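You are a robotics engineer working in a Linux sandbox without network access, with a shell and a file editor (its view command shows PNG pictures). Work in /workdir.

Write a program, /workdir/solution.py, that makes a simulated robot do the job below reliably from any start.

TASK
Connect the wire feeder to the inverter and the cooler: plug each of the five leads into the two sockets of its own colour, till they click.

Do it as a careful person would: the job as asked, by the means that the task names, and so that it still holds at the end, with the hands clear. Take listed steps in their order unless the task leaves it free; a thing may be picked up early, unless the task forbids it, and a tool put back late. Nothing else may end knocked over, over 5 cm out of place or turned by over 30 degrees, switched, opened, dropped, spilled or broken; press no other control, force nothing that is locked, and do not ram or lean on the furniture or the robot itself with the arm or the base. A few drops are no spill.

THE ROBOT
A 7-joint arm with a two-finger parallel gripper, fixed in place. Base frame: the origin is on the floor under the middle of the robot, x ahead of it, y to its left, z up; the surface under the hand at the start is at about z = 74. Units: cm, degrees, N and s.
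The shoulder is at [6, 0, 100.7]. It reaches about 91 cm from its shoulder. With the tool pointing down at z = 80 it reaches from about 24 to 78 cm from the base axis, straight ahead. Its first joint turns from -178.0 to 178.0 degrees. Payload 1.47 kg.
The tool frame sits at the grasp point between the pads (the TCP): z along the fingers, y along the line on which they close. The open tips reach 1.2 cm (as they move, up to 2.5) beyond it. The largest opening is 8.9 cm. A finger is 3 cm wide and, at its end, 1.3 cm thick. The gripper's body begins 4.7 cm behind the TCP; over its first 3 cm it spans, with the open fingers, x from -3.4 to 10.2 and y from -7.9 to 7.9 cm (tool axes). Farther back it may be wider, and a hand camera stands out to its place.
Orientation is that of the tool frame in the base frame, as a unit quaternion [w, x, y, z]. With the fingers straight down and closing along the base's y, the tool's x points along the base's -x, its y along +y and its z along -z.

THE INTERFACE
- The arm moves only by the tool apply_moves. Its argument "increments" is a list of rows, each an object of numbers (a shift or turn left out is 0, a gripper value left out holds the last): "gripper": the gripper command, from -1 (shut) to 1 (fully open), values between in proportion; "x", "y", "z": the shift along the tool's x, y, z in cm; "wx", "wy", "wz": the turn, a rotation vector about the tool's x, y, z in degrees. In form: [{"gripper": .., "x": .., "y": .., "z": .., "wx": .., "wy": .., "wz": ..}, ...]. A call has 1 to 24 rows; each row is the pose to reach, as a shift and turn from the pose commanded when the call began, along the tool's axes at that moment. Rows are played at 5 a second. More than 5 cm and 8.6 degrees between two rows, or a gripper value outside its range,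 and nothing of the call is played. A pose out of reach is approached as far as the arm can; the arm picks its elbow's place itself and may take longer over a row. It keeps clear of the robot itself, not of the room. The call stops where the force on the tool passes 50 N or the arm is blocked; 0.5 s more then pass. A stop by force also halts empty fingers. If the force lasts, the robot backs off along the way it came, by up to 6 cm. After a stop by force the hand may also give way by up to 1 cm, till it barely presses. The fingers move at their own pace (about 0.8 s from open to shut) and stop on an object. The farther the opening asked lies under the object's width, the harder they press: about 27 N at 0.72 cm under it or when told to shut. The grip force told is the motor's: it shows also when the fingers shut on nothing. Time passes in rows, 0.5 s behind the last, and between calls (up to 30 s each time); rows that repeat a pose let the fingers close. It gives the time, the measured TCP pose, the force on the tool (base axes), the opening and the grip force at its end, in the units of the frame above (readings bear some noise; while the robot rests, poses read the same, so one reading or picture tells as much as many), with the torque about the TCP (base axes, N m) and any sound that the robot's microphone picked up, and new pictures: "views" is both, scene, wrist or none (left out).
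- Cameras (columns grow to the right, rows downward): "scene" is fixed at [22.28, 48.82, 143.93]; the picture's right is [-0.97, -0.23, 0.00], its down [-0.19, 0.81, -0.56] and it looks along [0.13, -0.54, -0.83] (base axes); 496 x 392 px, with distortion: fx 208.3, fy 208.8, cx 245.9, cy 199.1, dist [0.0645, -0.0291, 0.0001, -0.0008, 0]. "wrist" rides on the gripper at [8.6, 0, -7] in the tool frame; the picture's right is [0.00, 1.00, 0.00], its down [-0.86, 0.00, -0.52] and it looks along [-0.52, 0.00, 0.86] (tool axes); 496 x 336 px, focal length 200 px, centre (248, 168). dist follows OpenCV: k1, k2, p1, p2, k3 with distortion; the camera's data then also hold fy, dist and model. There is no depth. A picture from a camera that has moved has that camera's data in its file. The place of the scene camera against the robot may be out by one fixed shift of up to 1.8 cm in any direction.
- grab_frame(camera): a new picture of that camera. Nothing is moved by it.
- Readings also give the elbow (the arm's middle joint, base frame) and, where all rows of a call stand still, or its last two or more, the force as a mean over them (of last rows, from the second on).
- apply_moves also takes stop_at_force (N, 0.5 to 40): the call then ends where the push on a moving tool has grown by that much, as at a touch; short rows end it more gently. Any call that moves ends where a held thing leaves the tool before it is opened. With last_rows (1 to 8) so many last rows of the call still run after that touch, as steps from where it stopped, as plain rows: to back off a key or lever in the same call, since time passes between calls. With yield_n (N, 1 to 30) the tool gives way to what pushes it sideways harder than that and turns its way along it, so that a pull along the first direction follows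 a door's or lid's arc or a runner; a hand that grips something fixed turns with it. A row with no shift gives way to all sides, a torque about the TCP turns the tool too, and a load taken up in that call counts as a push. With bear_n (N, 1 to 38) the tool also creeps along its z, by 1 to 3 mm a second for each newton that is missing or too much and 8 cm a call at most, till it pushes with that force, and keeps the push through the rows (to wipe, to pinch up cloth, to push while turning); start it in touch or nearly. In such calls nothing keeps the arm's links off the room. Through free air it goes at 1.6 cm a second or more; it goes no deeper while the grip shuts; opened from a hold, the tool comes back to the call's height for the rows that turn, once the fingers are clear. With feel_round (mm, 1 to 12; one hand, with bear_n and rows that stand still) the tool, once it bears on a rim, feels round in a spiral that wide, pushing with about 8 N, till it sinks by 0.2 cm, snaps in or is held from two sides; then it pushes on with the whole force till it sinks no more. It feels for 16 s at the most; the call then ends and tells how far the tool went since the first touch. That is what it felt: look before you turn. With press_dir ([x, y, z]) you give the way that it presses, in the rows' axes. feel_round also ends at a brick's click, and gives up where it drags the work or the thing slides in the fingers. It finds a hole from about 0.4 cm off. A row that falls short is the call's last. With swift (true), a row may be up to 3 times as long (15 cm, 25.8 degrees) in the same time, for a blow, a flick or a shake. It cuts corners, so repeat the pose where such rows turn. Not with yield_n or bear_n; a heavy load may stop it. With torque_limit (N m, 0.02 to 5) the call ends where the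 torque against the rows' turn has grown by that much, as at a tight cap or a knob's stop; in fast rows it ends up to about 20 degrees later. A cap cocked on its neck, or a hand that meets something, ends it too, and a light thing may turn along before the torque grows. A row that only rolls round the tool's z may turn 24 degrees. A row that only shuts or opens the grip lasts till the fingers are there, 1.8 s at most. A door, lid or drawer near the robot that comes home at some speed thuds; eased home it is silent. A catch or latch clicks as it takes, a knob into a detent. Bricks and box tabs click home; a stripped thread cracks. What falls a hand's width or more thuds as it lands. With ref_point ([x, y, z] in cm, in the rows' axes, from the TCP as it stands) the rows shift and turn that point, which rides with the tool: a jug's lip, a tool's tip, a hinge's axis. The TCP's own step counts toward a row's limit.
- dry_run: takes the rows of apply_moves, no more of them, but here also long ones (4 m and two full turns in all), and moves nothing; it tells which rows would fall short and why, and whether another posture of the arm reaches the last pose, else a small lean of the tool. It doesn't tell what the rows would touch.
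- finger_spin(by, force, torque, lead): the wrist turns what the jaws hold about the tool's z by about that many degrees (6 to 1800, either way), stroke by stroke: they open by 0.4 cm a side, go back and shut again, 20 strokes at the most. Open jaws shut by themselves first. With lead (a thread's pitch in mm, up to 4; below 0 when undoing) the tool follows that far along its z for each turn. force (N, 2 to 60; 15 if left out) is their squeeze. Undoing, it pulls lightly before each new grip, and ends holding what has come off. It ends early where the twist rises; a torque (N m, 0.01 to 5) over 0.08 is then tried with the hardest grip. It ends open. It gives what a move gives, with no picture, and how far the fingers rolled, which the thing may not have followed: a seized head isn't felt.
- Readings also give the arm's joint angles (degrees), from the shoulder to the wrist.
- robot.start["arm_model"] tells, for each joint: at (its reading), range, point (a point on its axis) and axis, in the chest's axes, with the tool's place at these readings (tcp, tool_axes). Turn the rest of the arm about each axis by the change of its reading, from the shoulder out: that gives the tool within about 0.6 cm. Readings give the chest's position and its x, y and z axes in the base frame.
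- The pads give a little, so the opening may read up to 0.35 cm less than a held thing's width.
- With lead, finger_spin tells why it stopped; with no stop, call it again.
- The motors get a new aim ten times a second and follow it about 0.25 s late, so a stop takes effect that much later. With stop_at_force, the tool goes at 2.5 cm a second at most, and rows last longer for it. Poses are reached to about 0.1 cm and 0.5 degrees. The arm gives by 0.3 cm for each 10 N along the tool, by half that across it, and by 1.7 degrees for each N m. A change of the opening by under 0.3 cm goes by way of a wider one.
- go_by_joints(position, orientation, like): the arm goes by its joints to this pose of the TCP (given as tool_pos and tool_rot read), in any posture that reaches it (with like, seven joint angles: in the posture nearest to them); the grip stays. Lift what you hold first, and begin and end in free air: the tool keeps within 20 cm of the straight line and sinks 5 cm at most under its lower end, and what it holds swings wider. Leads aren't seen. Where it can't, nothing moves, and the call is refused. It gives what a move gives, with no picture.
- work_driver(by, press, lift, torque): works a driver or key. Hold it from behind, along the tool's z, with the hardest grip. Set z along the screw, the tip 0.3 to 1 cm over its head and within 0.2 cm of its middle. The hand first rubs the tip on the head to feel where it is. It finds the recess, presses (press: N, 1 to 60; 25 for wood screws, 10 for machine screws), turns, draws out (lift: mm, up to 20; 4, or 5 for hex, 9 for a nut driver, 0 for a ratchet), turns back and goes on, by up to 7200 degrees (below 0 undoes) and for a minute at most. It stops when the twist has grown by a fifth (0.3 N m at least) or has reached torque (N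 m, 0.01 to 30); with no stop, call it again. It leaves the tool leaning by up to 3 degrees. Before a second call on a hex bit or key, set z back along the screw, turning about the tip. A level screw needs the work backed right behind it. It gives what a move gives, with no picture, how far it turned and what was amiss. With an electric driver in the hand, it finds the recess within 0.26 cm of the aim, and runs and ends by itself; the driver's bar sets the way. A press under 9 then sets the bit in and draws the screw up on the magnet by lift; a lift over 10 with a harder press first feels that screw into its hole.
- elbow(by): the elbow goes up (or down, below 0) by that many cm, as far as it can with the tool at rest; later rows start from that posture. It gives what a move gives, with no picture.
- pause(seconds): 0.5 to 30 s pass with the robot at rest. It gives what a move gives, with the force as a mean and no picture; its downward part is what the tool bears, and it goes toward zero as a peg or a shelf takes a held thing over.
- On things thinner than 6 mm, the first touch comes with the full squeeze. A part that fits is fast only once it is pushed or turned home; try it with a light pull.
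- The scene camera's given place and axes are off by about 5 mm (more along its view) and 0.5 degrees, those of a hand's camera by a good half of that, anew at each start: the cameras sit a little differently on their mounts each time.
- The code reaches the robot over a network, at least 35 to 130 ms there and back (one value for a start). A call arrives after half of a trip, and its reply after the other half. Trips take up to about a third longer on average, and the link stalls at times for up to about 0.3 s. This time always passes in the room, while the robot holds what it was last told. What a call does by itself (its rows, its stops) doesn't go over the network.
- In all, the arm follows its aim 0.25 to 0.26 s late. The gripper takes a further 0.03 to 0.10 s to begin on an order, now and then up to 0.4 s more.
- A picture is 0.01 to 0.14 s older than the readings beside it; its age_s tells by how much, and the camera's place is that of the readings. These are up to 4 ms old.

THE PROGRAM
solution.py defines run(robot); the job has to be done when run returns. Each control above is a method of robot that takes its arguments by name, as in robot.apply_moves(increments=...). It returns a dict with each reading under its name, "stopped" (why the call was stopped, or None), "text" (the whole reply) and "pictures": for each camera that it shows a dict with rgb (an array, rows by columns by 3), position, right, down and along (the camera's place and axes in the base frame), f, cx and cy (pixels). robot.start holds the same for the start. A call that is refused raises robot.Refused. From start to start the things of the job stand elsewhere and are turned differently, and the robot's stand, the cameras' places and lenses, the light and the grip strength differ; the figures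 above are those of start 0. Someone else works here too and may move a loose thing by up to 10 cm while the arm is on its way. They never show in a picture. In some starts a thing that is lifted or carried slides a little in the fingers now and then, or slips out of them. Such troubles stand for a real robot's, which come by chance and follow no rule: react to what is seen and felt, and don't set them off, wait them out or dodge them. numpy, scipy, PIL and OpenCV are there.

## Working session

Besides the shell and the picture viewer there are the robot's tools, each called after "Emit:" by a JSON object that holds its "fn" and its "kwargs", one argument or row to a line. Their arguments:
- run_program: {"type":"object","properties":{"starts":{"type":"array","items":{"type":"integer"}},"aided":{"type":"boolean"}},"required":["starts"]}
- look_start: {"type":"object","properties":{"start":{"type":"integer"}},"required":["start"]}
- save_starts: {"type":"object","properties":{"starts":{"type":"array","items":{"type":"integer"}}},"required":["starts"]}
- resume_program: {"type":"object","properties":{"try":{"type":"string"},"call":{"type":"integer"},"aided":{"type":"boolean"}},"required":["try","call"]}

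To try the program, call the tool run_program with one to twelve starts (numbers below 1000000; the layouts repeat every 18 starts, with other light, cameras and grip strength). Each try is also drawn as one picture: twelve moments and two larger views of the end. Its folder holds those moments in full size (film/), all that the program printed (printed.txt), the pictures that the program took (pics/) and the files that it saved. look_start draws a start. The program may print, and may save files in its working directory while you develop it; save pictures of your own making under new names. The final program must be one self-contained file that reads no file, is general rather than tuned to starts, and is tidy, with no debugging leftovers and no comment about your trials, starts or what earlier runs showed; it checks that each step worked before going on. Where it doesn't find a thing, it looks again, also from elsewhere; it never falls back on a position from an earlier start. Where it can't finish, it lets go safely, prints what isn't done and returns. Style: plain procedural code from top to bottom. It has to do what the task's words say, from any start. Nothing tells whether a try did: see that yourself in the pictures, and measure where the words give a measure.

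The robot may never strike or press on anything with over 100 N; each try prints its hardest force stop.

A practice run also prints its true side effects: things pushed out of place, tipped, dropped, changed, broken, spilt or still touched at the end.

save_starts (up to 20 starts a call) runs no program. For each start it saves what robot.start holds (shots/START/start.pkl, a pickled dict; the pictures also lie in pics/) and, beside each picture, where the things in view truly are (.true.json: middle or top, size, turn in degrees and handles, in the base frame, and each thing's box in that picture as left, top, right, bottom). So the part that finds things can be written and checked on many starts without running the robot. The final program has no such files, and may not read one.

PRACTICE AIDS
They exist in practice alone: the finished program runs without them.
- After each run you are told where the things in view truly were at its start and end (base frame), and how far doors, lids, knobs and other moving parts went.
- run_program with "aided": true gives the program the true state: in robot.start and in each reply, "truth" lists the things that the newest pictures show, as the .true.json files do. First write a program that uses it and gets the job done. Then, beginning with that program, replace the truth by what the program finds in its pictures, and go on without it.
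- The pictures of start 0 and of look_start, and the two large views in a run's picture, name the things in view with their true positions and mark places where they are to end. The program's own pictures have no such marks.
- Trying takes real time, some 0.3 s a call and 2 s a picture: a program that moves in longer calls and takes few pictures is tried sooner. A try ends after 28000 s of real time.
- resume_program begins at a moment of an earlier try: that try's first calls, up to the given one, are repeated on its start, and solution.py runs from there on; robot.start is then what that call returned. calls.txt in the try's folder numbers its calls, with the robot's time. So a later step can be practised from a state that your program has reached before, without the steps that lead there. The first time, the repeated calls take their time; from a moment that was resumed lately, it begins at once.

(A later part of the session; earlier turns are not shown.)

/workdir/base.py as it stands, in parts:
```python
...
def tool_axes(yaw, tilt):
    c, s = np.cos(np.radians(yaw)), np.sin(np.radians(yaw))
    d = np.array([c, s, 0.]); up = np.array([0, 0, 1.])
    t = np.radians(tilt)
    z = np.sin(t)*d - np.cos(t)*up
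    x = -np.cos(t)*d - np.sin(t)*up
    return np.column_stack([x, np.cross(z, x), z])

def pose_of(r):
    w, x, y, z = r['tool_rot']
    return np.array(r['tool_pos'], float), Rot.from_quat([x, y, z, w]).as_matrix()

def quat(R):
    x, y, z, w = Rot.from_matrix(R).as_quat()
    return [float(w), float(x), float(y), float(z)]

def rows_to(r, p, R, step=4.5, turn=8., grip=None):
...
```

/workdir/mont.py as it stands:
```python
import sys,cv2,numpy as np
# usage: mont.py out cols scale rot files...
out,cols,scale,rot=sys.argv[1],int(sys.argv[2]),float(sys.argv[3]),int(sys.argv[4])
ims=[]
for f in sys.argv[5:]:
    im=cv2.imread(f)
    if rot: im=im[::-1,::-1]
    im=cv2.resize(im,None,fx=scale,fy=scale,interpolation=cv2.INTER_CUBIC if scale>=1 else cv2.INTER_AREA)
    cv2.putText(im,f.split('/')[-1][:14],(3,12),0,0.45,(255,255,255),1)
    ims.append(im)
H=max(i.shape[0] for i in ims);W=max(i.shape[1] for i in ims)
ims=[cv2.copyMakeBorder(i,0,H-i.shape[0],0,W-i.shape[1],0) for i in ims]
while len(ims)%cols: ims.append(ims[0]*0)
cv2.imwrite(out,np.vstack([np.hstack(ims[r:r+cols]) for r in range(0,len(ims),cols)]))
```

```bash
cd /workdir; cat > t4.py <<'EOF'
from base import *
import time
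np.set_printoptions(precision=2,suppress=True,linewidth=200)
HUE={'red':2,'yellow':44,'green':138,'blue':220}
SOCK=[('black',-31),('yellow',-25.5),('green',-20),('black',-11),('yellow',-5.5),('green',0),('blue',5.5),('red',11),('blue',21.2),('red',26.7)]
def proj(c,P):
    d=P-c['position']; z=np.maximum(d@c['along'],1e-3)
    return np.stack([c['cx']+c['f']*(d@c['right'])/z, c['cy']+c['f']*(d@c['down'])/z],-1)
def balance(rgb):
    im=rgb.astype(np.float32)
    v=im.max(2); s=(v-im.min(2))/(v+1)
    ok=(s<0.33)&(v<245)
    ok&=v>np.percentile(v[ok],65)
    g=np.median(im[ok],0)
    return im/g,g
def masks(im):
    h,s,v=cv2.split(cv2.cvtColor(im,cv2.COLOR_RGB2HSV))
    out={}
    for k,h0 in HUE.items():
        dh=np.abs((h-h0+180)%360-180)
        out[k]=np.clip((24-dh)/8,0,1)*np.clip((s-.2)/.25,0,1)*np.clip((v-.12)/.1,0,1)
    return out
for i in range(18):
    d=pickle.load(open(f'shots/{i}/start.pkl','rb'));c=d['pictures']['wrist']
    t0=time.time()
    im,g=balance(c['rgb']);M=masks(im)
    xs=np.arange(-30,110,.5);ys=np.arange(-100,100,.5)
    X,Y=np.meshgrid(xs,ys);m=proj(c,np.stack([X,Y,X*0+79],-1)).astype(np.float32)
    E={k:np.minimum(cv2.GaussianBlur(cv2.remap(v,m[...,0],m[...,1],cv2.INTER_LINEAR),(0,0),1.6),.55)/.55 for k,v in M.items()}
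    res=[]
    for yaw in np.arange(-120,120,1.5):
        rt=np.array([np.sin(np.radians(yaw)),-np.cos(np.radians(yaw))])
        S=0
        for k,s in SOCK:
            if k in E: S=S+cv2.warpAffine(E[k],np.float32([[1,0,-2*s*rt[0]],[0,1,-2*s*rt[1]]]),X.shape[::-1])
        j=np.unravel_index(S.argmax(),S.shape);res.append((S[j],yaw,X[j],Y[j]))
    res=np.array(res);b=res[res[:,0].argmax()]
    far=res[np.abs(res[:,1]-b[1])>12]
    yaw=b[1];rt=np.array([np.sin(np.radians(yaw)),-np.cos(np.radians(yaw))]);fw=np.array([-rt[1],rt[0]])
    hit=[E[k][int(round((b[3]+s*rt[1]+100)*2)),int(round((b[2]+s*rt[0]+30)*2))] for k,s in SOCK if k in E]
    print(i,g,b,'next %.1f'%far[:,0].max(),'dist %.1f lat %.1f'%((b[2:]-[6,0])@fw,(b[2:]-[6,0])@rt),np.array(hit),'%.1fs'%(time.time()-t0))
EOF
python3 t4.py
```

```text
0 [139. 134. 125.] [ 5.27 43.5  53.5  35.5 ] next 2.3 dist 58.9 lat 6.9 [1.   0.25 1.   0.   0.4  1.   0.68 1.  ] 1.1s
1 [140. 138. 138.] [ 5.64 45.   59.   31.  ] next 2.8 dist 59.4 lat 15.6 [1.   0.13 1.   0.13 0.5  1.   0.95 1.  ] 1.1s
2 [134. 154. 162.] [  5.2   0.   58.5 -20.5] next 2.6 dist 52.5 lat 20.5 [1.   0.2  1.   0.25 0.5  0.87 0.48 0.94] 0.9s
3 [165. 150. 138.] [  4.19   0.    68.5  -13.  ] next 2.2 dist 62.5 lat 13.0 [1.   0.   1.   0.   0.16 1.   0.05 1.  ] 0.8s
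4 [138. 141. 144.] [  4.39   0.    58.5  -25.5 ] next 2.2 dist 52.5 lat 25.5 [1.   0.   1.   0.   0.21 1.   0.14 1.  ] 1.3s
5 [157. 145. 137.] [ 3.94 48.   62.   25.5 ] next 2.5 dist 56.4 lat 24.6 [0.4  0.13 1.   0.04 0.41 0.95 0.   1.  ] 1.1s
6 [139. 133. 132.] [ 6.13 43.5  54.5  43.  ] next 3.0 dist 64.8 lat 2.2 [1.   0.52 1.   0.19 0.64 1.   0.85 1.  ] 1.0s
7 [150. 142. 139.] [ 4.52 46.5  59.   30.  ] next 2.1 dist 58.2 lat 17.8 [1.   0.03 1.   0.   0.31 1.   0.22 1.  ] 1.2s
8 [110.  99.  90.] [ 3.2 46.5 55.5 40.5] next 2.7 dist 63.5 lat 8.0 [0.   0.38 1.   0.3  0.6  0.92 0.   0.  ] 1.3s
9 [177. 169. 157.] [  5.16   0.    59.   -13.  ] next 3.0 dist 53.0 lat 13.0 [1.   0.14 1.   0.07 0.5  0.95 0.54 0.88] 1.5s
10 [179. 168. 157.] [ 6.28 46.5  48.   41.  ] next 3.0 dist 58.7 lat 2.2 [1.   0.37 1.   0.31 0.79 1.   0.81 1.  ] 1.1s
11 [183. 181. 175.] [ 3.52 46.5  52.   37.  ] next 2.8 dist 58.5 lat 7.9 [0.   0.1  1.   0.   0.31 0.96 0.19 0.96] 1.3s
12 [142. 139. 146.] [  4.98   1.5   68.5  -15.  ] next 2.6 dist 62.1 lat 16.6 [1.   0.28 1.   0.13 0.74 0.   0.84 1.  ] 1.2s
13 [137. 135. 133.] [  5.42   0.    70.   -15.5 ] next 2.6 dist 64.0 lat 15.5 [1.   0.   1.   0.   0.6  1.   0.79 1.  ] 1.2s
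14 [165. 155. 145.] [ 4.89 46.5  62.5  27.  ] next 2.1 dist 58.5 lat 22.4 [1.   0.11 1.   0.03 0.42 1.   0.37 1.  ] 1.2s
15 [139. 135. 131.] [ 4.49  0.   58.   -5.  ] next 2.7 dist 52.0 lat 5.0 [1.   0.01 1.   0.   0.22 1.   0.32 1.  ] 1.2s
16 [136. 127. 117.] [  4.51   0.    59.   -11.  ] next 2.8 dist 53.0 lat 11.0 [0.82 0.   1.   0.01 0.38 1.   0.25 1.  ] 1.3s
17 [160. 163. 163.] [  5.16   0.    58.   -10.5 ] next 2.3 dist 52.0 lat 10.5 [1.   0.02 1.   0.07 0.61 1.   0.43 1.  ] 1.2s
```

```bash
cd /workdir; cat > t5.py <<'EOF'
from base import *
from scipy.optimize import least_squares
import time
np.set_printoptions(precision=1,suppress=True,linewidth=200)
d=pickle.load(open('shots/4/start.pkl','rb'))
A=d['arm_model']
def fk(q):
    R=np.eye(3);t=np.zeros(3);J=[];pts=[]
    for k in range(7):
        ax=np.array(A['axis'][k]);pt=np.array(A['point'][k])
        J.append(R@ax);pts.append(R@pt+t)
        Q=cv2.Rodrigues(ax*np.radians(q[k]-A['at'][k]))[0]
        t=R@(pt-Q@pt)+t;R=R@Q
    return R@A['tcp']+t+d['chest position'],R@np.array(A['tool_axes']).T,np.array(J),np.array(pts)+d['chest position']
if __name__=='__main__':
    L=pickle.load(open('runs/003_start4/log.pkl','rb'))
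    for r in L:
        p,R,J,P=fk(r['joint angles']);p2,R2=pose_of(r)
        print(p-p2,np.degrees(Rot.from_matrix(R.T@R2).as_rotvec()),P[3],r['elbow'])
    print(fk([0]*7))
    c=d['pictures']['wrist']
    im=L[1]['pictures']['wrist']['rgb'].astype(np.float32)
    hsv=cv2.cvtColor(im/np.array([138,141,144],np.float32),cv2.COLOR_RGB2HSV)
    for n,(x,y) in dict(g=(1375,340),gd=(1167,172),r=(1115,260),b=(1462,270),bd=(1228,172),yd=(1103,172),k=(965,275),kd=(815,172),table=(1100,560-60),sh=(1200,400),panel=(1180,205)).items():
        print(n,np.round(hsv[int(335-y/1.6),int(495-(x-794)/1.6)].astype(float),2).tolist())
EOF
python3 t5.py
```

```text
[ 0.  0. -0.] [ 0. -0. -0.] [  1.6   2.  130.1] [1.76, 1.89, 130.17]
[ 0.  0. -0.] [-0.  -0.1  0. ] [  7.8  -1.8 130.4] [7.58, -1.57, 130.5]
[-0.   0.  -0.1] [-0. -0.  0.] [ 15.6  -5.6 128.3] [15.6, -5.74, 128.32]
[-0.  0. -0.] [ 0.1 -0.1 -0.1] [ 11.1  -0.5 130. ] [11.05, -0.39, 130.16]
[-0.  0. -0.] [ 0.1 -0.  -0.1] [  8.8  13.2 127.3] [8.83, 13.04, 127.27]
[ 0. -0. -0.] [ 0.1 -0.   0. ] [  8.6  13.3 127.2] [8.51, 13.33, 127.26]
[ 0.   0.1 -0. ] [0.  0.  0.1] [ 15.6   3.9 128.6] [15.49, 3.9, 128.73]
[-0.  -0.1  0.1] [-0.1  0.1 -0.1] [ 34.7  -3.  108.2] [34.99, -2.61, 108.17]
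(array([ -4.1,  -0. , 188.9]), array([[-1.,  0.,  0.],
       [-0., -1., -0.],
       [ 0., -0.,  1.]]), array([[ 0.,  0.,  1.],
       [ 0.,  1.,  0.],
       [ 0.,  0.,  1.],
       [-0.,  1.,  0.],
       [ 0.,  0.,  1.],
       [-0.,  1., -0.],
       [ 0., -0.,  1.]]), array([[  6. ,   0. , 100.7],
       [  6. ,   0. , 100.7],
       [  6. ,  -0. , 130. ],
       [ 11.2,   0. , 130. ],
       [  3.5,   0. , 164.3],
       [  3.5,   0. , 164.3],
       [ -4.1,  -0. , 174. ]]))
g [138.14, 0.59, 0.64]
gd [71.07, 0.56, 0.35]
r [2.57, 0.77, 1.01]
b [220.36, 0.75, 0.88]
bd [226.44, 0.61, 0.39]
yd [42.29, 0.87, 0.66]
k [233.66, 0.07, 0.26]
kd [14.04, 0.08, 0.17]
table [85.23, 0.01, 0.81]
sh [15.81, 0.03, 0.54]
panel [20.21, 0.06, 0.39]
```

```bash
cd /workdir; cat > t6.py <<'EOF'
from t5 import *
lo,hi=np.array(A['range']).T
def ik(p,R,q,w=0.02,it=150):
    q=np.array(q,float)
    for i in range(it):
        p1,R1,ax,pt=fk(q)
        e=np.r_[(p-p1)/30,cv2.Rodrigues(R@R1.T)[0].ravel()]
        J=np.vstack([np.cross(ax,p1-pt).T/30,ax.T])
        Ji=J.T@np.linalg.inv(J@J.T+1e-4*np.eye(6))
        push=np.clip((lo+30-q)/30,0,None)**2-np.clip((q-hi+30)/30,0,None)**2
        up=np.r_[np.cross(ax[:3],pt[3]-pt[:3])[:,2]/30,0,0,0,0]
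        dq=Ji@e+(np.eye(7)-Ji@J)@(push*.5+up*.1)*(i<it-15)
        dq*=min(1,.15/np.abs(dq).max())
        q=np.clip(q+np.degrees(dq),lo+3,hi-3)
    return q,np.abs(e).max(),pt[3][2]
for name,q0 in [('normal',[0,10,0,130,0,30,130.]),('flipped',[0,20,0,90,140,-60,0.])]:
  for r in [35,45,55,62,70]:
    q=q0;print(name,r)
    for dl in [50,20,0,-15,-30,-45,-60]:
        q,e,ez=ik(np.array([6+r,0,78.]),tool_axes(dl,15),q)
        print('   ',dl,q.round(0),'err %.3f elbow %.0f'%(e,ez))
EOF
python3 t6.py
```

```text
normal 35
    50 [ -4.  -2.   4. 159.  41.  18.  91.] err 0.000 elbow 130
    20 [ -9.  -3.  14. 163.  39.   7. 127.] err 0.000 elbow 130
    0 [-72.  -9.  83. 162.  51.   7. 142.] err 0.000 elbow 130
    -15 [-77. -21.  93. 160.  64.  14. 152.] err 0.000 elbow 128
    -30 [-75. -42.  95. 157.  76.  31. 164.] err 0.000 elbow 122
    -45 [-74. -69.  93. 154.  84.  55. 172.] err 0.115 elbow 111
    -60 [-74. -84.  92. 151.  85.  69. 172.] err 0.397 elbow 104
normal 45
    50 [-10.  13.   8. 140.  29.  21. 101.] err 0.000 elbow 128
    20 [ -0.  11.   1. 144.  24.  11. 138.] err 0.000 elbow 128
    0 [ 45.  16. -39. 143.  41.  12. 149.] err 0.000 elbow 128
    -15 [ 70.  29. -62. 140.  59.  21. 154.] err 0.000 elbow 125
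    -30 [ 83.  50. -75. 137.  73.  38. 165.] err 0.000 elbow 119
    -45 [ 87.  75. -84. 135.  84.  61. 172.] err 0.125 elbow 108
    -60 [ 87.  87. -88. 132.  85.  72. 172.] err 0.410 elbow 102
normal 55
    50 [ -7.  26.   4. 118.  22.  28. 109.] err 0.000 elbow 125
    20 [  2.  25.  -2. 123.  18.  19. 144.] err 0.000 elbow 125
    0 [ 35.  30. -33. 122.  40.  22. 151.] err 0.000 elbow 124
    -15 [ 56.  43. -56. 119.  59.  32. 157.] err 0.000 elbow 120
    -30 [ 68.  63. -73. 116.  75.  50. 168.] err 0.000 elbow 113
    -45 [ 71.  83. -85. 113.  84.  67. 172.] err 0.203 elbow 104
    -60 [ 71.  91. -90. 110.  86.  76. 172.] err 0.492 elbow 100
normal 62
    50 [ -5.  37.   3. 100.  18.  35. 113.] err 0.000 elbow 121
    20 [  2.  35.  -2. 106.  15.  26. 147.] err 0.000 elbow 122
    0 [ 31.  41. -34. 105.  41.  30. 153.] err 0.000 elbow 120
    -15 [ 49.  55. -57. 102.  62.  42. 160.] err 0.000 elbow 115
    -30 [ 58.  74. -76.  99.  78.  59. 172.] err 0.010 elbow 107
    -45 [ 60.  87. -86.  96.  85.  71. 172.] err 0.293 elbow 102
    -60 [ 58.  93. -92.  92.  86.  78. 172.] err 0.585 elbow 99
normal 70
    50 [ -4.  52.   2.  74.  14.  46. 118.] err 0.000 elbow 115
    20 [  3.  49.  -6.  81.  16.  37. 149.] err 0.000 elbow 116
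    0 [ 28.  56. -39.  80.  46.  43. 155.] err 0.000 elbow 114
    -15 [ 41.  72. -65.  77.  70.  57. 165.] err 0.000 elbow 108
    -30 [ 45.  86. -83.  75.  84.  70. 172.] err 0.146 elbow 102
    -45 [ 44.  91. -90.  71.  86.  75. 172.] err 0.447 elbow 100
    -60 [ 41.  94. -95.  65.  87.  81. 172.] err 0.750 elbow 99
flipped 35
    50 [-61.  29.  63. 132. 150. -28. -27.] err 0.000 elbow 125
    20 [-52.  18.  57. 137. 148. -21.  11.] err 0.000 elbow 128
    0 [-32.  13.  41. 139. 147. -19.  38.] err 0.000 elbow 128
    -15 [-15.  12.  27. 139. 143. -21.  60.] err 0.000 elbow 128
    -30 [ -3.  14.  18. 137. 141. -24.  80.] err 0.000 elbow 128
    -45 [  4.  16.  13. 134. 142. -28.  95.] err 0.000 elbow 127
    -60 [  8.  19.   9. 130. 145. -32. 106.] err 0.000 elbow 127
flipped 45
    50 [-42.  41.  49. 108. 150. -37. -31.] err 0.000 elbow 121
    20 [-33.  32.  40. 114. 149. -30.   6.] err 0.000 elbow 123
    0 [-20.  28.  29. 115. 148. -28.  31.] err 0.000 elbow 124
    -15 [-11.  28.  21. 114. 147. -29.  49.] err 0.000 elbow 124
    -30 [ -3.  29.  15. 112. 147. -32.  66.] err 0.000 elbow 124
    -45 [  1.  31.  12. 109. 147. -36.  82.] err 0.000 elbow 123
    -60 [  2.  34.  12. 105. 147. -41.  97.] err 0.000 elbow 122
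flipped 55
    50 [-28.  57.  43.  75. 150. -51. -36.] err 0.000 elbow 114
    20 [-23.  49.  35.  84. 150. -42.  -1.] err 0.000 elbow 117
    0 [-16.  46.  27.  85. 149. -40.  24.] err 0.000 elbow 118
    -15 [-10.  46.  22.  85. 148. -42.  41.] err 0.000 elbow 118
    -30 [ -5.  47.  18.  82. 148. -45.  57.] err 0.000 elbow 117
    -45 [ -2.  50.  16.  77. 148. -49.  73.] err 0.000 elbow 116
    -60 [ -0.  53.  15.  71. 148. -55.  87.] err 0.000 elbow 114
flipped 62
    50 [-11.  89. 101.  19.  90. -83. -43.] err 0.016 elbow 102
    20 [ -1.  85. 147.   0.  38. -80. -22.] err 0.016 elbow 108
    0 [  3.  82. 149.   0.  31. -78.  -0.] err 0.107 elbow 109
    -15 [  4.  84. 149.   0.  26. -79.  18.] err 0.051 elbow 108
    -30 [  4.  88. 148.   4.  24. -84.  36.] err 0.000 elbow 106
    -45 [ -4.  85.  72.  24.  95. -81.  65.] err 0.003 elbow 102
    -60 [ -3.  86.  74.  24.  91. -85.  81.] err 0.052 elbow 102
flipped 70
    50 [-11.  90. 101.  20.  91. -82. -41.] err 0.276 elbow 101
    20 [ -9.  89.  93.  20.  90. -77.  -9.] err 0.210 elbow 101
    0 [ -7.  88.  86.  20.  91. -76.  13.] err 0.199 elbow 102
    -15 [ -6.  88.  82.  20.  91. -77.  30.] err 0.208 elbow 102
    -30 [ -4.  87.  78.  20.  90. -78.  47.] err 0.232 elbow 101
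    -45 [ -3.  87.  75.  20.  90. -81.  63.] err 0.267 elbow 101
    -60 [ -2.  87.  73.  20.  90. -84.  78.] err 0.310 elbow 101/workdir/t6.py:13: RuntimeWarning: divide by zero encountered in scalar divide
  dq*=min(1,.15/np.abs(dq).max())
```

```bash
cd /workdir; cat > ex3.py <<'EOF'
np.set_printoptions(precision=2,suppress=True,linewidth=200)
LOG=[]
def show(tag,r,quiet=False):
    extra={k:v for k,v in r.items() if k not in ('stopped','text','clock','tool_pos','tool_rot','wrist_force','torque','grip_width','grasp_force','joint angles','elbow','chest position','chest axes','truth','pictures',"joints allow a turn about the tool's z of") and not k.startswith('stopped')}
    if not quiet or r['stopped'] or extra: print(tag,r['clock'],r['tool_pos'],'F',r['wrist_force'],'w',r['grip_width'],(r['stopped'] or '')[:40],extra)
    LOG.append((tag,r))
    return r
def go(robot, r, tag, p, R, grip=None, step=4.5, quiet=True, **kw):
    rows = rows_to(r, p, R, grip=grip, step=step)
    return show(tag,robot.apply_moves(increments=rows, **kw),quiet)
def g(w): return 2*w/8.9-1
def run(robot):
    r = robot.start
    SY=dict(black=(7.0,-13.0),yellow=(1.48,-18.54),green=(-4.04,-24.03),blue=(-29.53,-45.25),red=(-35.03,-50.77))
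    W=dict(black=2.2,yellow=1.8,green=1.7,blue=1.7,red=1.7)
    try:
      for col,side,off in [('red',1,0),('red',0,0.15),('blue',1,0.25),('blue',0,0),('green',0,0),('green',1,0),('black',0,0),('black',1,0)]:
        ys=SY[col][side]
        like=[-30,0,0,120,0,60,140] if ys<-5 else [30,0,0,120,0,60,-140]
        r=go(robot,r,'look',(38,ys*.7,105),tool_axes(0,10),grip=1)
        r=show('j',robot.go_by_joints(position=[38,ys*.7,105],orientation=quat(tool_axes(0,10)),like=like),True)
        r=go(robot,r,'look',(40,np.mean(SY[col]),95),tool_axes(0,5),views='wrist')
        c=[t for t in r['truth'] if t['name']==col+' plug' and t['centre'][2]<78]
        print('==',col,side,[(t['centre'],t['yaw'],t['tilt']) for t in c])
        t=sorted(c,key=lambda t:-t['centre'][1])[-side]
        c=np.array(t['centre']);yaw=(t['yaw']+180)%180-90
        R=tool_axes(yaw,15); a=np.array([np.cos(np.radians(yaw)),np.sin(np.radians(yaw)),0])
        gp=c-0.45*a
        tcp=gp-R[:,2]*2.05
        r=go(robot,r,'pre',tcp+[0,0,8]-2*a,R,grip=g(W[col]+1))
        r=go(robot,r,'pre',tcp+[0,0,2],R)
        r=go(robot,r,'down',tcp,R,step=0.5,stop_at_force=6,quiet=False)
        r=show('shut',robot.apply_moves(increments=[{'gripper':-1}],views='wrist'))
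        p0,R0=pose_of(r); gp[2]=74+W[col]/2; inh=R0.T@(gp-p0)*[1,0,1]
        r=go(robot,r,'lift',tcp+[0,0,6]-2*a,R)
        R=tool_axes(0,15); a=np.array([1.,0,0]); S=np.array([58.6,ys+off,79.0])
        def at(gap): return S-a*(gap+1.2+2.25)-R@inh
        r=go(robot,r,'front',at(4)+[0,0,2],R)
        r=go(robot,r,'front',at(0.6),R)
        r=go(robot,r,'front',at(0.4),R,views='wrist',quiet=False)
        print('   seat',at(-1.2))
        r=go(robot,r,'push',at(-1.7),R,step=0.15,stop_at_force=30,quiet=False)
        r=show('p',robot.pause(seconds=0.5))
        r=go(robot,r,'pull',pose_of(r)[0]-a*0.5,R,step=0.1,stop_at_force=6,quiet=False)
        r=show('open',robot.apply_moves(increments=[{'gripper':g(W[col]+1)}]),True)
        r=go(robot,r,'up',pose_of(r)[0]-R[:,2]*6,R)
      r=go(robot,r,'look',(38,-20,100),tool_axes(0,5),views='both',grip=1)
    finally:
      pickle.dump(LOG, open('log.pkl','wb'))
EOF
cat base.py ex3.py > solution.py
```

```text
(no output)
```

Emit:
{"fn": "run_program", "kwargs": {
  "starts": [4],
  "aided": true
}}

```text
start 4: the program ran to its end; ended at 225 s after 129 calls; force stops 0; side effects: none; picture: runs/005_start4/film.png
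truly, at the start (base frame, cm): yellow control lead middle [33.2, 9.5, 74.5]; yellow plug middle [44.2, 5.4, 74.9], turned -123.0 degrees; yellow plug middle [42.8, 3.1, 74.9], turned -111.0 degrees; black power lead middle [38.0, -3.7, 74.6]; black plug middle [49.4, -7.5, 75.1], turned -122.0 degrees; black plug middle [46.1, -12.5, 75.1], turned -123.0 degrees; red water hose middle [41.4, -25.4, 74.5]; red plug middle [51.3, -18.7, 74.8], turned -71.0 degrees; red plug middle [53.3, -24.4, 74.8], turned -71.0 degrees; green gas hose middle [31.7, -36.5, 74.5]; green plug middle [43.7, -36.7, 74.8], turned -105.0 degrees; green plug middle [42.1, -42.4, 74.8], turned -105.0 degrees; blue water hose middle [39.1, -42.6, 74.8]; blue plug middle [50.4, -46.1, 74.8], turned -120.0 degrees; blue plug middle [47.4, -51.3, 74.8], turned -120.0 degrees
truly, at the end (base frame, cm): yellow control lead middle [33.2, 9.5, 74.5]; yellow plug middle [44.2, 5.4, 74.9], turned -123.0 degrees; yellow plug middle [42.8, 3.1, 74.9], turned -111.0 degrees; black power lead middle [42.5, 4.8, 76.3]; black plug middle [56.7, 7.0, 78.9], turned -90.0 degrees; black plug middle [45.8, -8.8, 75.1], turned -150.0 degrees; red water hose middle [45.4, -43.1, 77.5]; red plug middle [56.3, -35.2, 78.8], turned -86.0 degrees; red plug middle [56.7, -50.7, 78.9], turned -93.0 degrees; green gas hose middle [32.0, -36.7, 74.5]; green plug middle [43.8, -37.6, 74.8], turned -110.0 degrees; green plug middle [42.2, -43.2, 74.8], turned -109.0 degrees; blue water hose middle [45.4, -42.2, 76.9]; blue plug middle [55.9, -32.3, 75.1], turned -57.0 degrees; blue plug middle [55.8, -45.4, 75.5], turned -70.0 degrees
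3.1] w 0.01  {'mean force': [0.78, 1.0, 2.64]}
front 152.8 [54.21, -24.12, 82.62] F [0.2, -0.8, -0.3] w 0.01  {}
   seat [ 55.77 -24.03  82.63]
push 156.2 [56.33, -24.09, 82.65] F [-0.2, 0.2, 0.4] w 0.01  {}
p 157.4 [56.31, -24.1, 82.64] F [1.1, 0.0, 0.3] w 0.01  {'mean force': [-0.16, 0.03, -0.25]}
pull 159.0 [55.82, -24.1, 82.6] F [-0.1, 0.0, -0.2] w 0.01  {}
open 160.3 [55.81, -24.18, 82.64] F [-0.7, 0.8, 0.6] w 2.68  {'mean force': [-0.07, 0.0, 0.29]}
== black 0 [([49.4, -7.5, 75.1], -122.0, 90), ([46.1, -12.5, 75.1], -123.0, 90)]
down 178.1 [48.53, -6.86, 76.97] F [0.6, -0.6, 0.6] w 3.15  {}
shut 179.2 [48.52, -6.86, 76.98] F [0.1, -1.1, 0.4] w 2.19  {'mean force': [0.01, -0.07, 0.21]}
front 183.9 [54.17, 6.97, 80.73] F [-0.9, 0.0, -2.1] w 2.23  {}
   seat [55.72  7.   80.88]
push 187.3 [55.59, 6.98, 80.77] F [-18.8, 0.2, 5.7] w 2.2  {'heard': 'snap'}
p 188.5 [55.69, 6.98, 80.74] F [-16.2, 0.4, 3.1] w 2.2  {'mean force': [-16.65, 0.14, 3.39]}
pull 190.1 [55.61, 6.97, 80.79] F [-11.4, -0.4, 0.4] w 2.2  {}
open 191.2 [55.5, 6.94, 80.81] F [-12.6, 0.8, 4.2] w 3.21  {'mean force': [-12.25, 0.72, 2.44]}
== black 1 [([45.8, -8.8, 75.1], -150.0, 90)]
pre 206.4 [43.89, -5.86, 86.16] F [0.5, 0.0, -0.1] w 3.24  {'out of reach, approached as far as the arm can': 'row 8 (row 8: joint 7 at its end (1 is at the shoulder); short by 1.2 cm and 6.0 degrees)'}
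pre 207.3 [43.98, -6.28, 85.32] F [-0.1, 0.4, -0.7] w 3.24  {'out of reach, approached as far as the arm can': 'row 1 (row 1: joint 2, 7 at its end (1 is at the shoulder); short by 2.8 cm and 3.0 degrees)'}
down 208.4 [44.06, -6.48, 84.93] F [0.4, -0.2, -0.3] w 3.24  {'out of reach, approached as far as the arm can': 'row 2 (row 2: joint 2, 7 at its end (1 is at the shoulder); short by 0.5 cm and 1.0 degrees)'}
shut 209.6 [44.06, -6.48, 84.93] F [0.9, 0.7, -0.2] w 0.0  {'mean force': [0.06, 0.13, 0.08]}
lift 210.5 [44.04, -6.48, 84.84] F [0.0, 0.1, -0.8] w 0.0  {'out of reach, approached as far as the arm can': 'row 1 (row 1: joint 2, 7 at its end (1 is at the shoulder); short by 1.8 cm and 6.0 degrees)'}
front 215.1 [52.11, -13.03, 88.71] F [-0.9, -0.2, 0.2] w 0.0  {}
   seat [ 53.7  -13.    88.78]
push 218.5 [54.19, -13.11, 88.73] F [0.3, -0.3, 0.8] w 0.0  {}
p 219.6 [54.19, -13.1, 88.74] F [-0.6, -0.3, -0.3] w 0.0  {'mean force': [0.17, -0.36, 0.04]}
pull 221.3 [53.72, -13.08, 88.75] F [0.0, -0.3, 0.6] w 0.0  {}
open 222.6 [53.71, -13.08, 88.75] F [-0.3, -0.4, -0.6] w 3.21  {'mean force': [-0.12, 0.12, 0.09]}
```

```bash
cd /workdir; R=$(ls -d runs/* | tail -1); cut -c1-170 $R/printed.txt; python3 mont.py tmp/m.png 3 1.05 1 $(ls $R/pics/*wrist.png | awk 'NR%3==2')
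```

```text
== red 1 [([51.3, -18.7, 74.8], -71.0, 90), ([53.3, -24.4, 74.8], -71.0, 90)]
down 10.4 [52.35, -24.83, 76.8] F [-1.0, 0.5, 1.9] w 2.7  {}
shut 11.6 [52.29, -24.81, 76.83] F [1.1, -0.2, 2.6] w 1.68  {'mean force': [0.2, -0.74, 2.26]}
front 16.5 [54.07, -50.83, 81.08] F [-0.3, -0.2, -0.3] w 1.65  {}
   seat [ 55.71 -50.77  80.98]
push 20.2 [55.57, -50.8, 80.92] F [-16.3, 11.3, 0.3] w 1.7  {'heard': 'snap'}
p 21.3 [55.62, -50.79, 80.91] F [-16.4, 10.8, -0.3] w 1.7  {'mean force': [-15.25, 8.87, 1.47]}
pull 23.0 [55.57, -50.8, 80.93] F [-10.3, 6.9, -0.5] w 1.7  {}
open 24.2 [55.34, -51.13, 81.06] F [-9.7, 3.8, 0.8] w 2.69  {'mean force': [-9.67, 5.79, 0.35]}
== red 0 [([45.1, -31.3, 75.1], -30.0, 83)]
down 35.5 [44.65, -32.11, 77.14] F [0.5, 0.5, 0.3] w 2.68  {}
shut 36.7 [44.65, -32.11, 77.15] F [-0.3, 0.1, 0.3] w 1.72  {'mean force': [0.27, 0.03, 0.02]}
front 42.1 [54.26, -34.92, 81.39] F [-0.5, 0.1, 0.1] w 1.72  {}
   seat [ 55.88 -34.88  81.3 ]
push 45.8 [55.47, -35.04, 81.26] F [-17.9, 4.2, 5.0] w 1.68  {}
p 46.9 [55.48, -35.04, 81.23] F [-14.2, 2.8, 4.3] w 1.68  {'mean force': [-16.58, 3.33, 3.74]}
pull 47.7 [55.47, -35.02, 81.25] F [-7.1, -2.3, -2.0] w 1.68 stopped in row 1: the force on the tool  {}
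open 49.6 [55.47, -35.0, 81.27] F [-0.6, 0.1, -0.3] w 2.66  {'mean force': [-0.6, -0.26, -0.56]}
== blue 1 [([50.4, -46.1, 74.8], -121.0, 90), ([47.4, -51.3, 74.8], -119.0, 90)]
down 59.6 [47.06, -51.01, 77.66] F [-2.7, 0.7, 4.2] w 2.71 stopped in row 5: the force on the tool  {}
shut 60.6 [47.21, -51.0, 77.74] F [-1.4, 2.1, 3.5] w 1.68  {'mean force': [-0.93, 1.25, 4.27]}
front 66.5 [54.99, -44.98, 81.79] F [-0.6, 0.6, -0.1] w 1.68  {}
   seat [ 56.54 -45.    81.89]
push 70.2 [55.73, -45.42, 81.34] F [-0.3, -0.2, 0.5] w 0.0 stopped in row 14: the held thing left t {}
p 71.3 [55.72, -45.45, 81.3] F [-0.3, 0.6, 0.1] w 0.0  {'mean force': [-0.57, -0.04, -0.17]}
pull 72.9 [55.12, -45.47, 81.28] F [-0.2, 0.3, 0.4] w 0.0  {}
open 74.2 [55.13, -45.46, 81.28] F [0.2, 0.1, 0.4] w 2.7  {'mean force': [0.0, 0.05, 0.05]}
== blue 0 [([54.8, -43.3, 74.9], -102.0, 90), ([55.0, -46.0, 75.0], -88.0, 87)]
down 86.0 [53.81, -43.0, 76.9] F [0.5, 0.0, 0.6] w 2.7  {}
shut 87.0 [53.82, -43.02, 76.94] F [0.2, 0.2, 0.8] w 1.72  {'mean force': [0.2, 0.2, 0.24]}
front 91.5 [54.23, -29.67, 81.14] F [-0.8, 0.2, -0.6] w 1.72  {}
   seat [ 55.8  -29.53  81.09]
push 94.9 [54.8, -29.91, 80.59] F [-27.5, 3.5, 3.9] w 1.68  {}
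p 96.1 [54.81, -29.92, 80.56] F [-26.7, 3.5, 3.3] w 1.68  {'mean force': [-26.52, 2.91, 3.65]}
pull 97.7 [54.73, -29.94, 80.43] F [-16.8, -0.6, -1.6] w 1.68  {}
open 100.1 [54.66, -29.93, 80.39] F [-1.7, 0.3, 0.1] w 2.76  {'mean force': [-1.23, -0.27, 0.01]}
up 101.4 [54.8, -29.67, 85.79] F [0.5, -0.5, 0.4] w 2.7 stopped in row 2: the held thing left th {}
== green 0 [([43.5, -38.0, 74.8], -110.0, 90), ([42.0, -42.4, 74.8], -104.0, 90)]
down 117.0 [42.68, -37.81, 78.8] F [-2.0, 0.5, 3.7] w 2.64 stopped in row 3: the force on the tool  {}
shut 118.2 [42.55, -37.86, 78.76] F [-2.5, -1.4, 2.8] w 0.0  {'mean force': [-2.34, -1.7, 3.41]}
front 123.2 [54.19, -3.99, 83.0] F [1.5, 0.3, -0.5] w 0.0  {}
   seat [55.85 -4.04 82.91]
push 126.9 [55.8, -4.0, 82.93] F [-18.3, -1.5, 1.0] w 0.0  {}
p 128.0 [55.81, -4.0, 82.93] F [-17.8, -1.5, 0.5] w 0.0  {'mean force': [-18.23, -1.72, 1.29]}
pull 129.7 [55.43, -3.93, 83.04] F [-17.2, -1.8, 5.2] w 0.0  {}
open 130.9 [55.37, -3.97, 83.05] F [-18.1, -1.0, 3.4] w 2.67  {'mean force': [-16.96, -0.9, 3.67]}
== green 1 [([43.8, -37.3, 74.8], -108.0, 90), ([42.1, -42.4, 74.8], -104.0, 90)]
down 146.8 [41.1, -42.2, 78.56] F [-0.8, -0.3, 3.1] w 2.63 stopped in row 4: the force on the tool  {}
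shut 148.0 [41.15, -41.93, 78.48] F [1.7, 0.9, 3.1] w 0.01  {'mean force': [0.78, 1.0, 2.64]}
front 152.8 [54.21, -24.12, 82.62] F [0.2, -0.8, -0.3] w 0.01  {}
   seat [ 55.77 -24.03  82.63]
push 156.2 [56.33, -24.09, 82.65] F [-0.2, 0.2, 0.4] w 0.01  {}
p 157.4 [56.31, -24.1, 82.64] F [1.1, 0.0, 0.3] w 0.01  {'mean force': [-0.16, 0.03, -0.25]}
pull 159.0 [55.82, -24.1, 82.6] F [-0.1, 0.0, -0.2] w 0.01  {}
open 160.3 [55.81, -24.18, 82.64] F [-0.7, 0.8, 0.6] w 2.68  {'mean force': [-0.07, 0.0, 0.29]}
== black 0 [([49.4, -7.5, 75.1], -122.0, 90), ([46.1, -12.5, 75.1], -123.0, 90)]
down 178.1 [48.53, -6.86, 76.97] F [0.6, -0.6, 0.6] w 3.15  {}
shut 179.2 [48.52, -6.86, 76.98] F [0.1, -1.1, 0.4] w 2.19  {'mean force': [0.01, -0.07, 0.21]}
front 183.9 [54.17, 6.97, 80.73] F [-0.9, 0.0, -2.1] w 2.23  {}
   seat [55.72  7.   80.88]
push 187.3 [55.59, 6.98, 80.77] F [-18.8, 0.2, 5.7] w 2.2  {'heard': 'snap'}
p 188.5 [55.69, 6.98, 80.74] F [-16.2, 0.4, 3.1] w 2.2  {'mean force': [-16.65, 0.14, 3.39]}
pull 190.1 [55.61, 6.97, 80.79] F [-11.4, -0.4, 0.4] w 2.2  {}
open 191.2 [55.5, 6.94, 80.81] F [-12.6, 0.8, 4.2] w 3.21  {'mean force': [-12.25, 0.72, 2.44]}
== black 1 [([45.8, -8.8, 75.1], -150.0, 90)]
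pre 206.4 [43.89, -5.86, 86.16] F [0.5, 0.0, -0.1] w 3.24  {'out of reach, approached as far as the arm can': 'row 8 (row 8: joint 7 at its end (1 is at the shoulder); sh
pre 207.3 [43.98, -6.28, 85.32] F [-0.1, 0.4, -0.7] w 3.24  {'out of reach, approached as far as the arm can': 'row 1 (row 1: joint 2, 7 at its end (1 is at the shoulder)
down 208.4 [44.06, -6.48, 84.93] F [0.4, -0.2, -0.3] w 3.24  {'out of reach, approached as far as the arm can': 'row 2 (row 2: joint 2, 7 at its end (1 is at the shoulder
shut 209.6 [44.06, -6.48, 84.93] F [0.9, 0.7, -0.2] w 0.0  {'mean force': [0.06, 0.13, 0.08]}
lift 210.5 [44.04, -6.48, 84.84] F [0.0, 0.1, -0.8] w 0.0  {'out of reach, approached as far as the arm can': 'row 1 (row 1: joint 2, 7 at its end (1 is at the shoulder);
front 215.1 [52.11, -13.03, 88.71] F [-0.9, -0.2, 0.2] w 0.0  {}
   seat [ 53.7  -13.    88.78]
push 218.5 [54.19, -13.11, 88.73] F [0.3, -0.3, 0.8] w 0.0  {}
p 219.6 [54.19, -13.1, 88.74] F [-0.6, -0.3, -0.3] w 0.0  {'mean force': [0.17, -0.36, 0.04]}
pull 221.3 [53.72, -13.08, 88.75] F [0.0, -0.3, 0.6] w 0.0  {}
open 222.6 [53.71, -13.08, 88.75] F [-0.3, -0.4, -0.6] w 3.21  {'mean force': [-0.12, 0.12, 0.09]}
```

View /workdir/tmp/m.png

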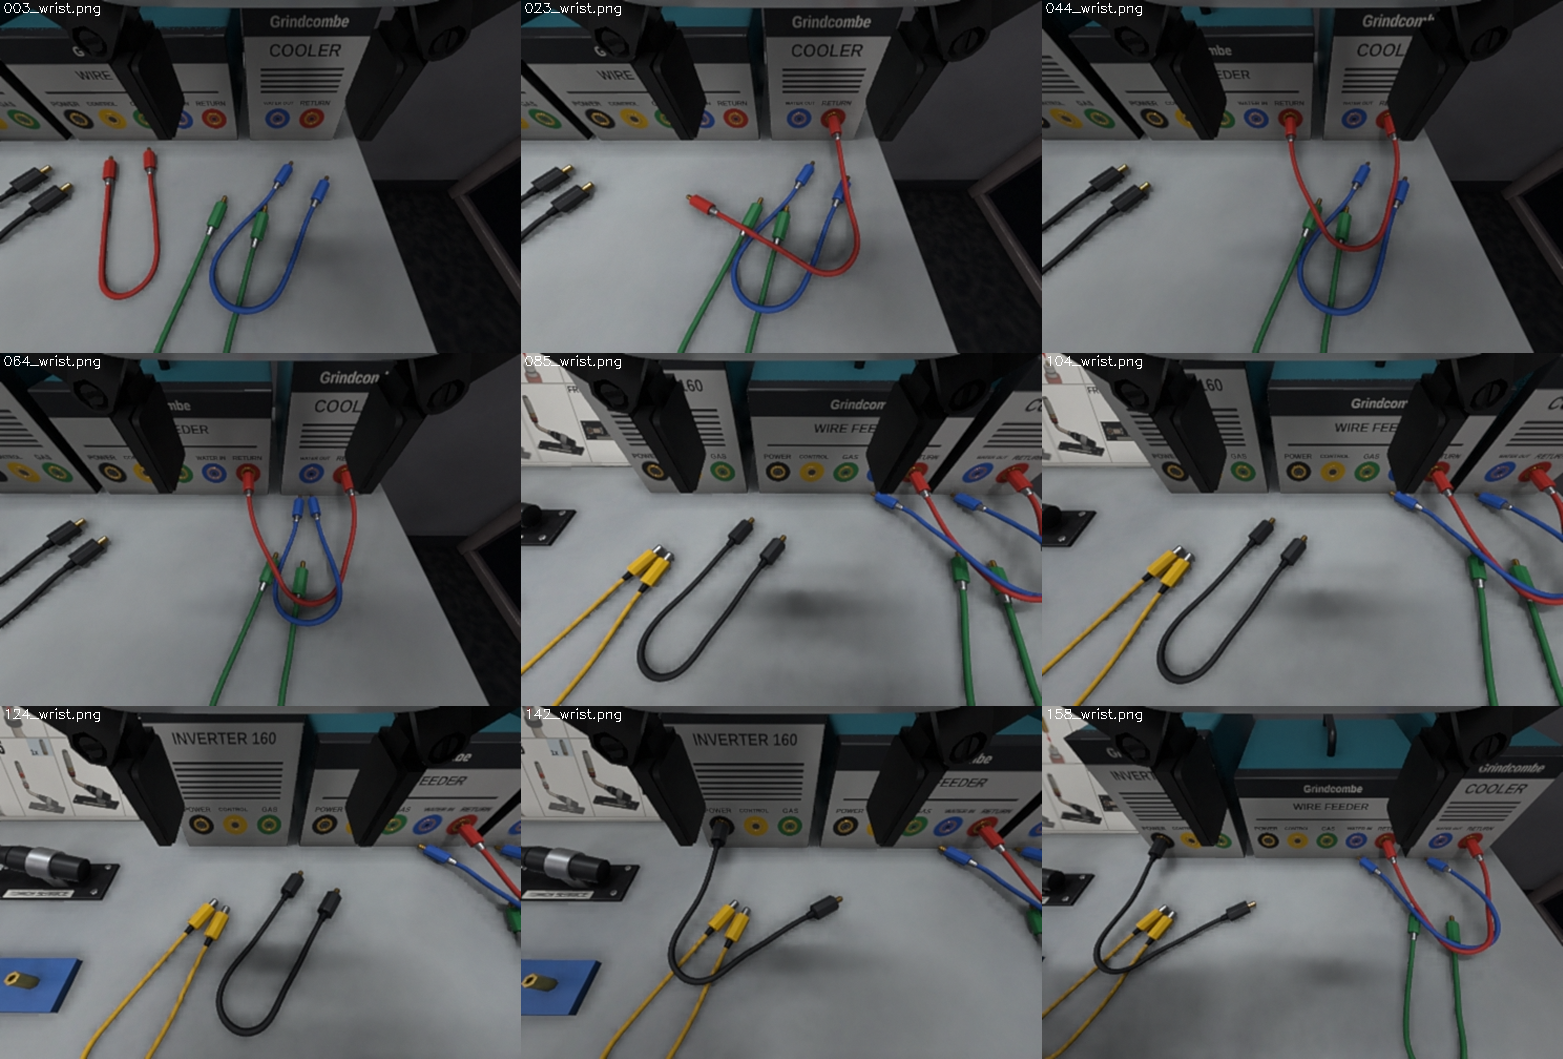

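```bash
cd /workdir; cat > t7.py <<'EOF'
from base import *
def proj(c,P):
    d=P-c['position']; z=d@c['along']; x=(d@c['right'])/z;y=(d@c['down'])/z
    r2=x*x+y*y;k=c['dist'];m=1+k[0]*r2+k[1]*r2*r2
    return np.stack([c['cx']+c['f']*x*m, c['cy']+c['fy']*y*m],-1)
out=[]
for i in [0,2,5,8,10,13,14,16]:
    d=pickle.load(open(f'shots/{i}/start.pkl','rb'));c=d['pictures']['scene'];p,R=pose_of(d)
    S=12
    x,z=np.meshgrid(np.arange(-14,16,1/S),np.arange(-28,4,1/S))
    m=proj(c,p+x[...,None]*R[:,0]+z[...,None]*R[:,2]).astype(np.float32)
    im=cv2.remap(c['rgb'],m[...,0],m[...,1],cv2.INTER_CUBIC)[...,::-1]
    im=(255*(im/255.)**.55).astype(np.uint8).copy()
    for k in range(-10,16,5): cv2.line(im,((k+14)*S,0),((k+14)*S,999),(0,255,255) if k==0 else (0,120,0))
    for k in range(-25,4,5): cv2.line(im,(0,(k+28)*S),(999,(k+28)*S),(0,255,255) if k==0 else (0,120,0))
    cv2.putText(im,f"{i} {np.round(R.T@(c['position']-p))}",(2,14),0,.5,(255,255,255))
    out.append(im)
cv2.imwrite('tmp/m.png',np.vstack([np.hstack(out[:4]),np.hstack(out[4:])]))
EOF
python3 t7.py
```

```text
(no output)
```

View /workdir/tmp/m.png

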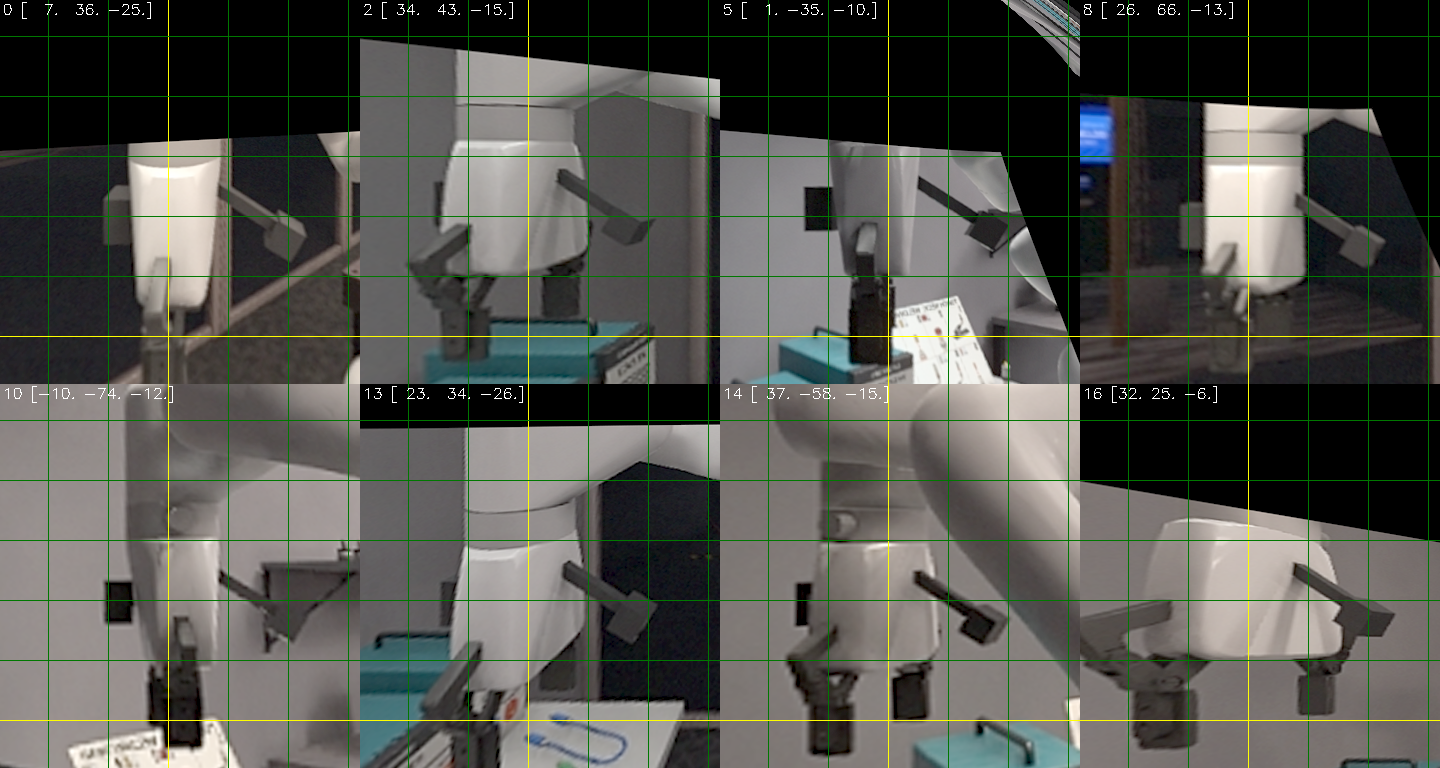

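```bash
cd /workdir; python3 - <<'EOF'
s=open('ex3.py').read()
head=s[:s.index('def run(')]
open('exh.py','w').write(head)
open('ex4.py','w').write(head+'''
def run(robot):
    r = robot.start
    T=21
    try:
        r=go(robot,r,'look',(40,-22,95),tool_axes(0,5))
        c=np.array([53.3,-24.4,74.83]);yaw=19
        R=tool_axes(yaw,T); a=np.array([np.cos(np.radians(yaw)),np.sin(np.radians(yaw)),0])
        gp=c-0.5*a
        tcp=gp-R[:,2]*2.15+[0,0,.12]
        r=go(robot,r,'pre',tcp+[0,0,8]-2*a,R,grip=g(2.7))
        r=go(robot,r,'pre',tcp+[0,0,2],R)
        r=go(robot,r,'down',tcp,R,step=0.5,stop_at_force=6,quiet=False)
        r=show('shut',robot.apply_moves(increments=[{'gripper':-1}],views='wrist'))
        p0,R0=pose_of(r); inh=R0.T@(gp-p0)*[1,0,1]
        r=go(robot,r,'lift',tcp+[0,0,6]-2*a,R,views='wrist')
        a=np.array([1.,0,0])
        for dy,dz,dp,mode in [(0,0,0,'p'),(.15,0,0,'p'),(.3,0,0,'p'),(0,.2,0,'p'),(0,-.2,0,'p'),(0,0,5,'p'),(0,0,-5,'p'),(0,0,10,'p'),(.3,0,0,'f'),(0,-.4,0,'f'),(0.2,.5,0,'f')]:
            R=tool_axes(0,T+dp); S=np.array([58.6,-35.03+dy,78.97+dz]); ax=np.array([np.cos(np.radians(dp)),0,np.sin(np.radians(dp))])
            def at(gap): return S-a*gap-ax*3.5-R@inh
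            r=go(robot,r,'front',at(2),R)
            r=go(robot,r,'front',at(0.3),R)
            r=go(robot,r,'front',at(0.3),R,views='wrist')
            print('==',dy,dz,dp,mode,'start',pose_of(r)[0]-at(0))
            if mode=='p':
                for gap in [-.5,-1,-1.5,-2]:
                    r=robot.apply_moves(increments=[dict(zip('xyz',map(float,R.T@a*(.8 if gap==-.5 else .5)*k/3))) for k in (1,2,3,3,3)])
                    print('   ',gap,pose_of(r)[0]-at(0),r['mean force'],r['torque'],r.get('heard'),r['stopped'])
                    if r.get('heard') or r['mean force'][0]<-20 or r['stopped']: break
            else:
                t=r['clock']
                r=robot.apply_moves(increments=[{}]*5,bear_n=22,feel_round=6,press_dir=list(map(float,R.T@a)))
                print('   ',pose_of(r)[0]-at(0),r['clock']-t,r['wrist_force'],r['text'].split('1.0]]')[-1],r.get('heard'))
            if r.get('heard'):
                for k in range(8):
                    r=robot.apply_moves(increments=[dict(zip('xyz',map(float,R.T@a*-.3)))]*3)
                    print('     pull',pose_of(r)[0]-at(0),r['mean force'],r.get('heard'),r['stopped'])
                    if pose_of(r)[0][0]-at(0)[0]<.4: break
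            r=go(robot,r,'back',pose_of(r)[0]-2*a,R)
    finally:
      pickle.dump(LOG, open('log.pkl','wb'))
''')
EOF
cat base.py ex4.py > solution.py
```

```text
(no output)
```

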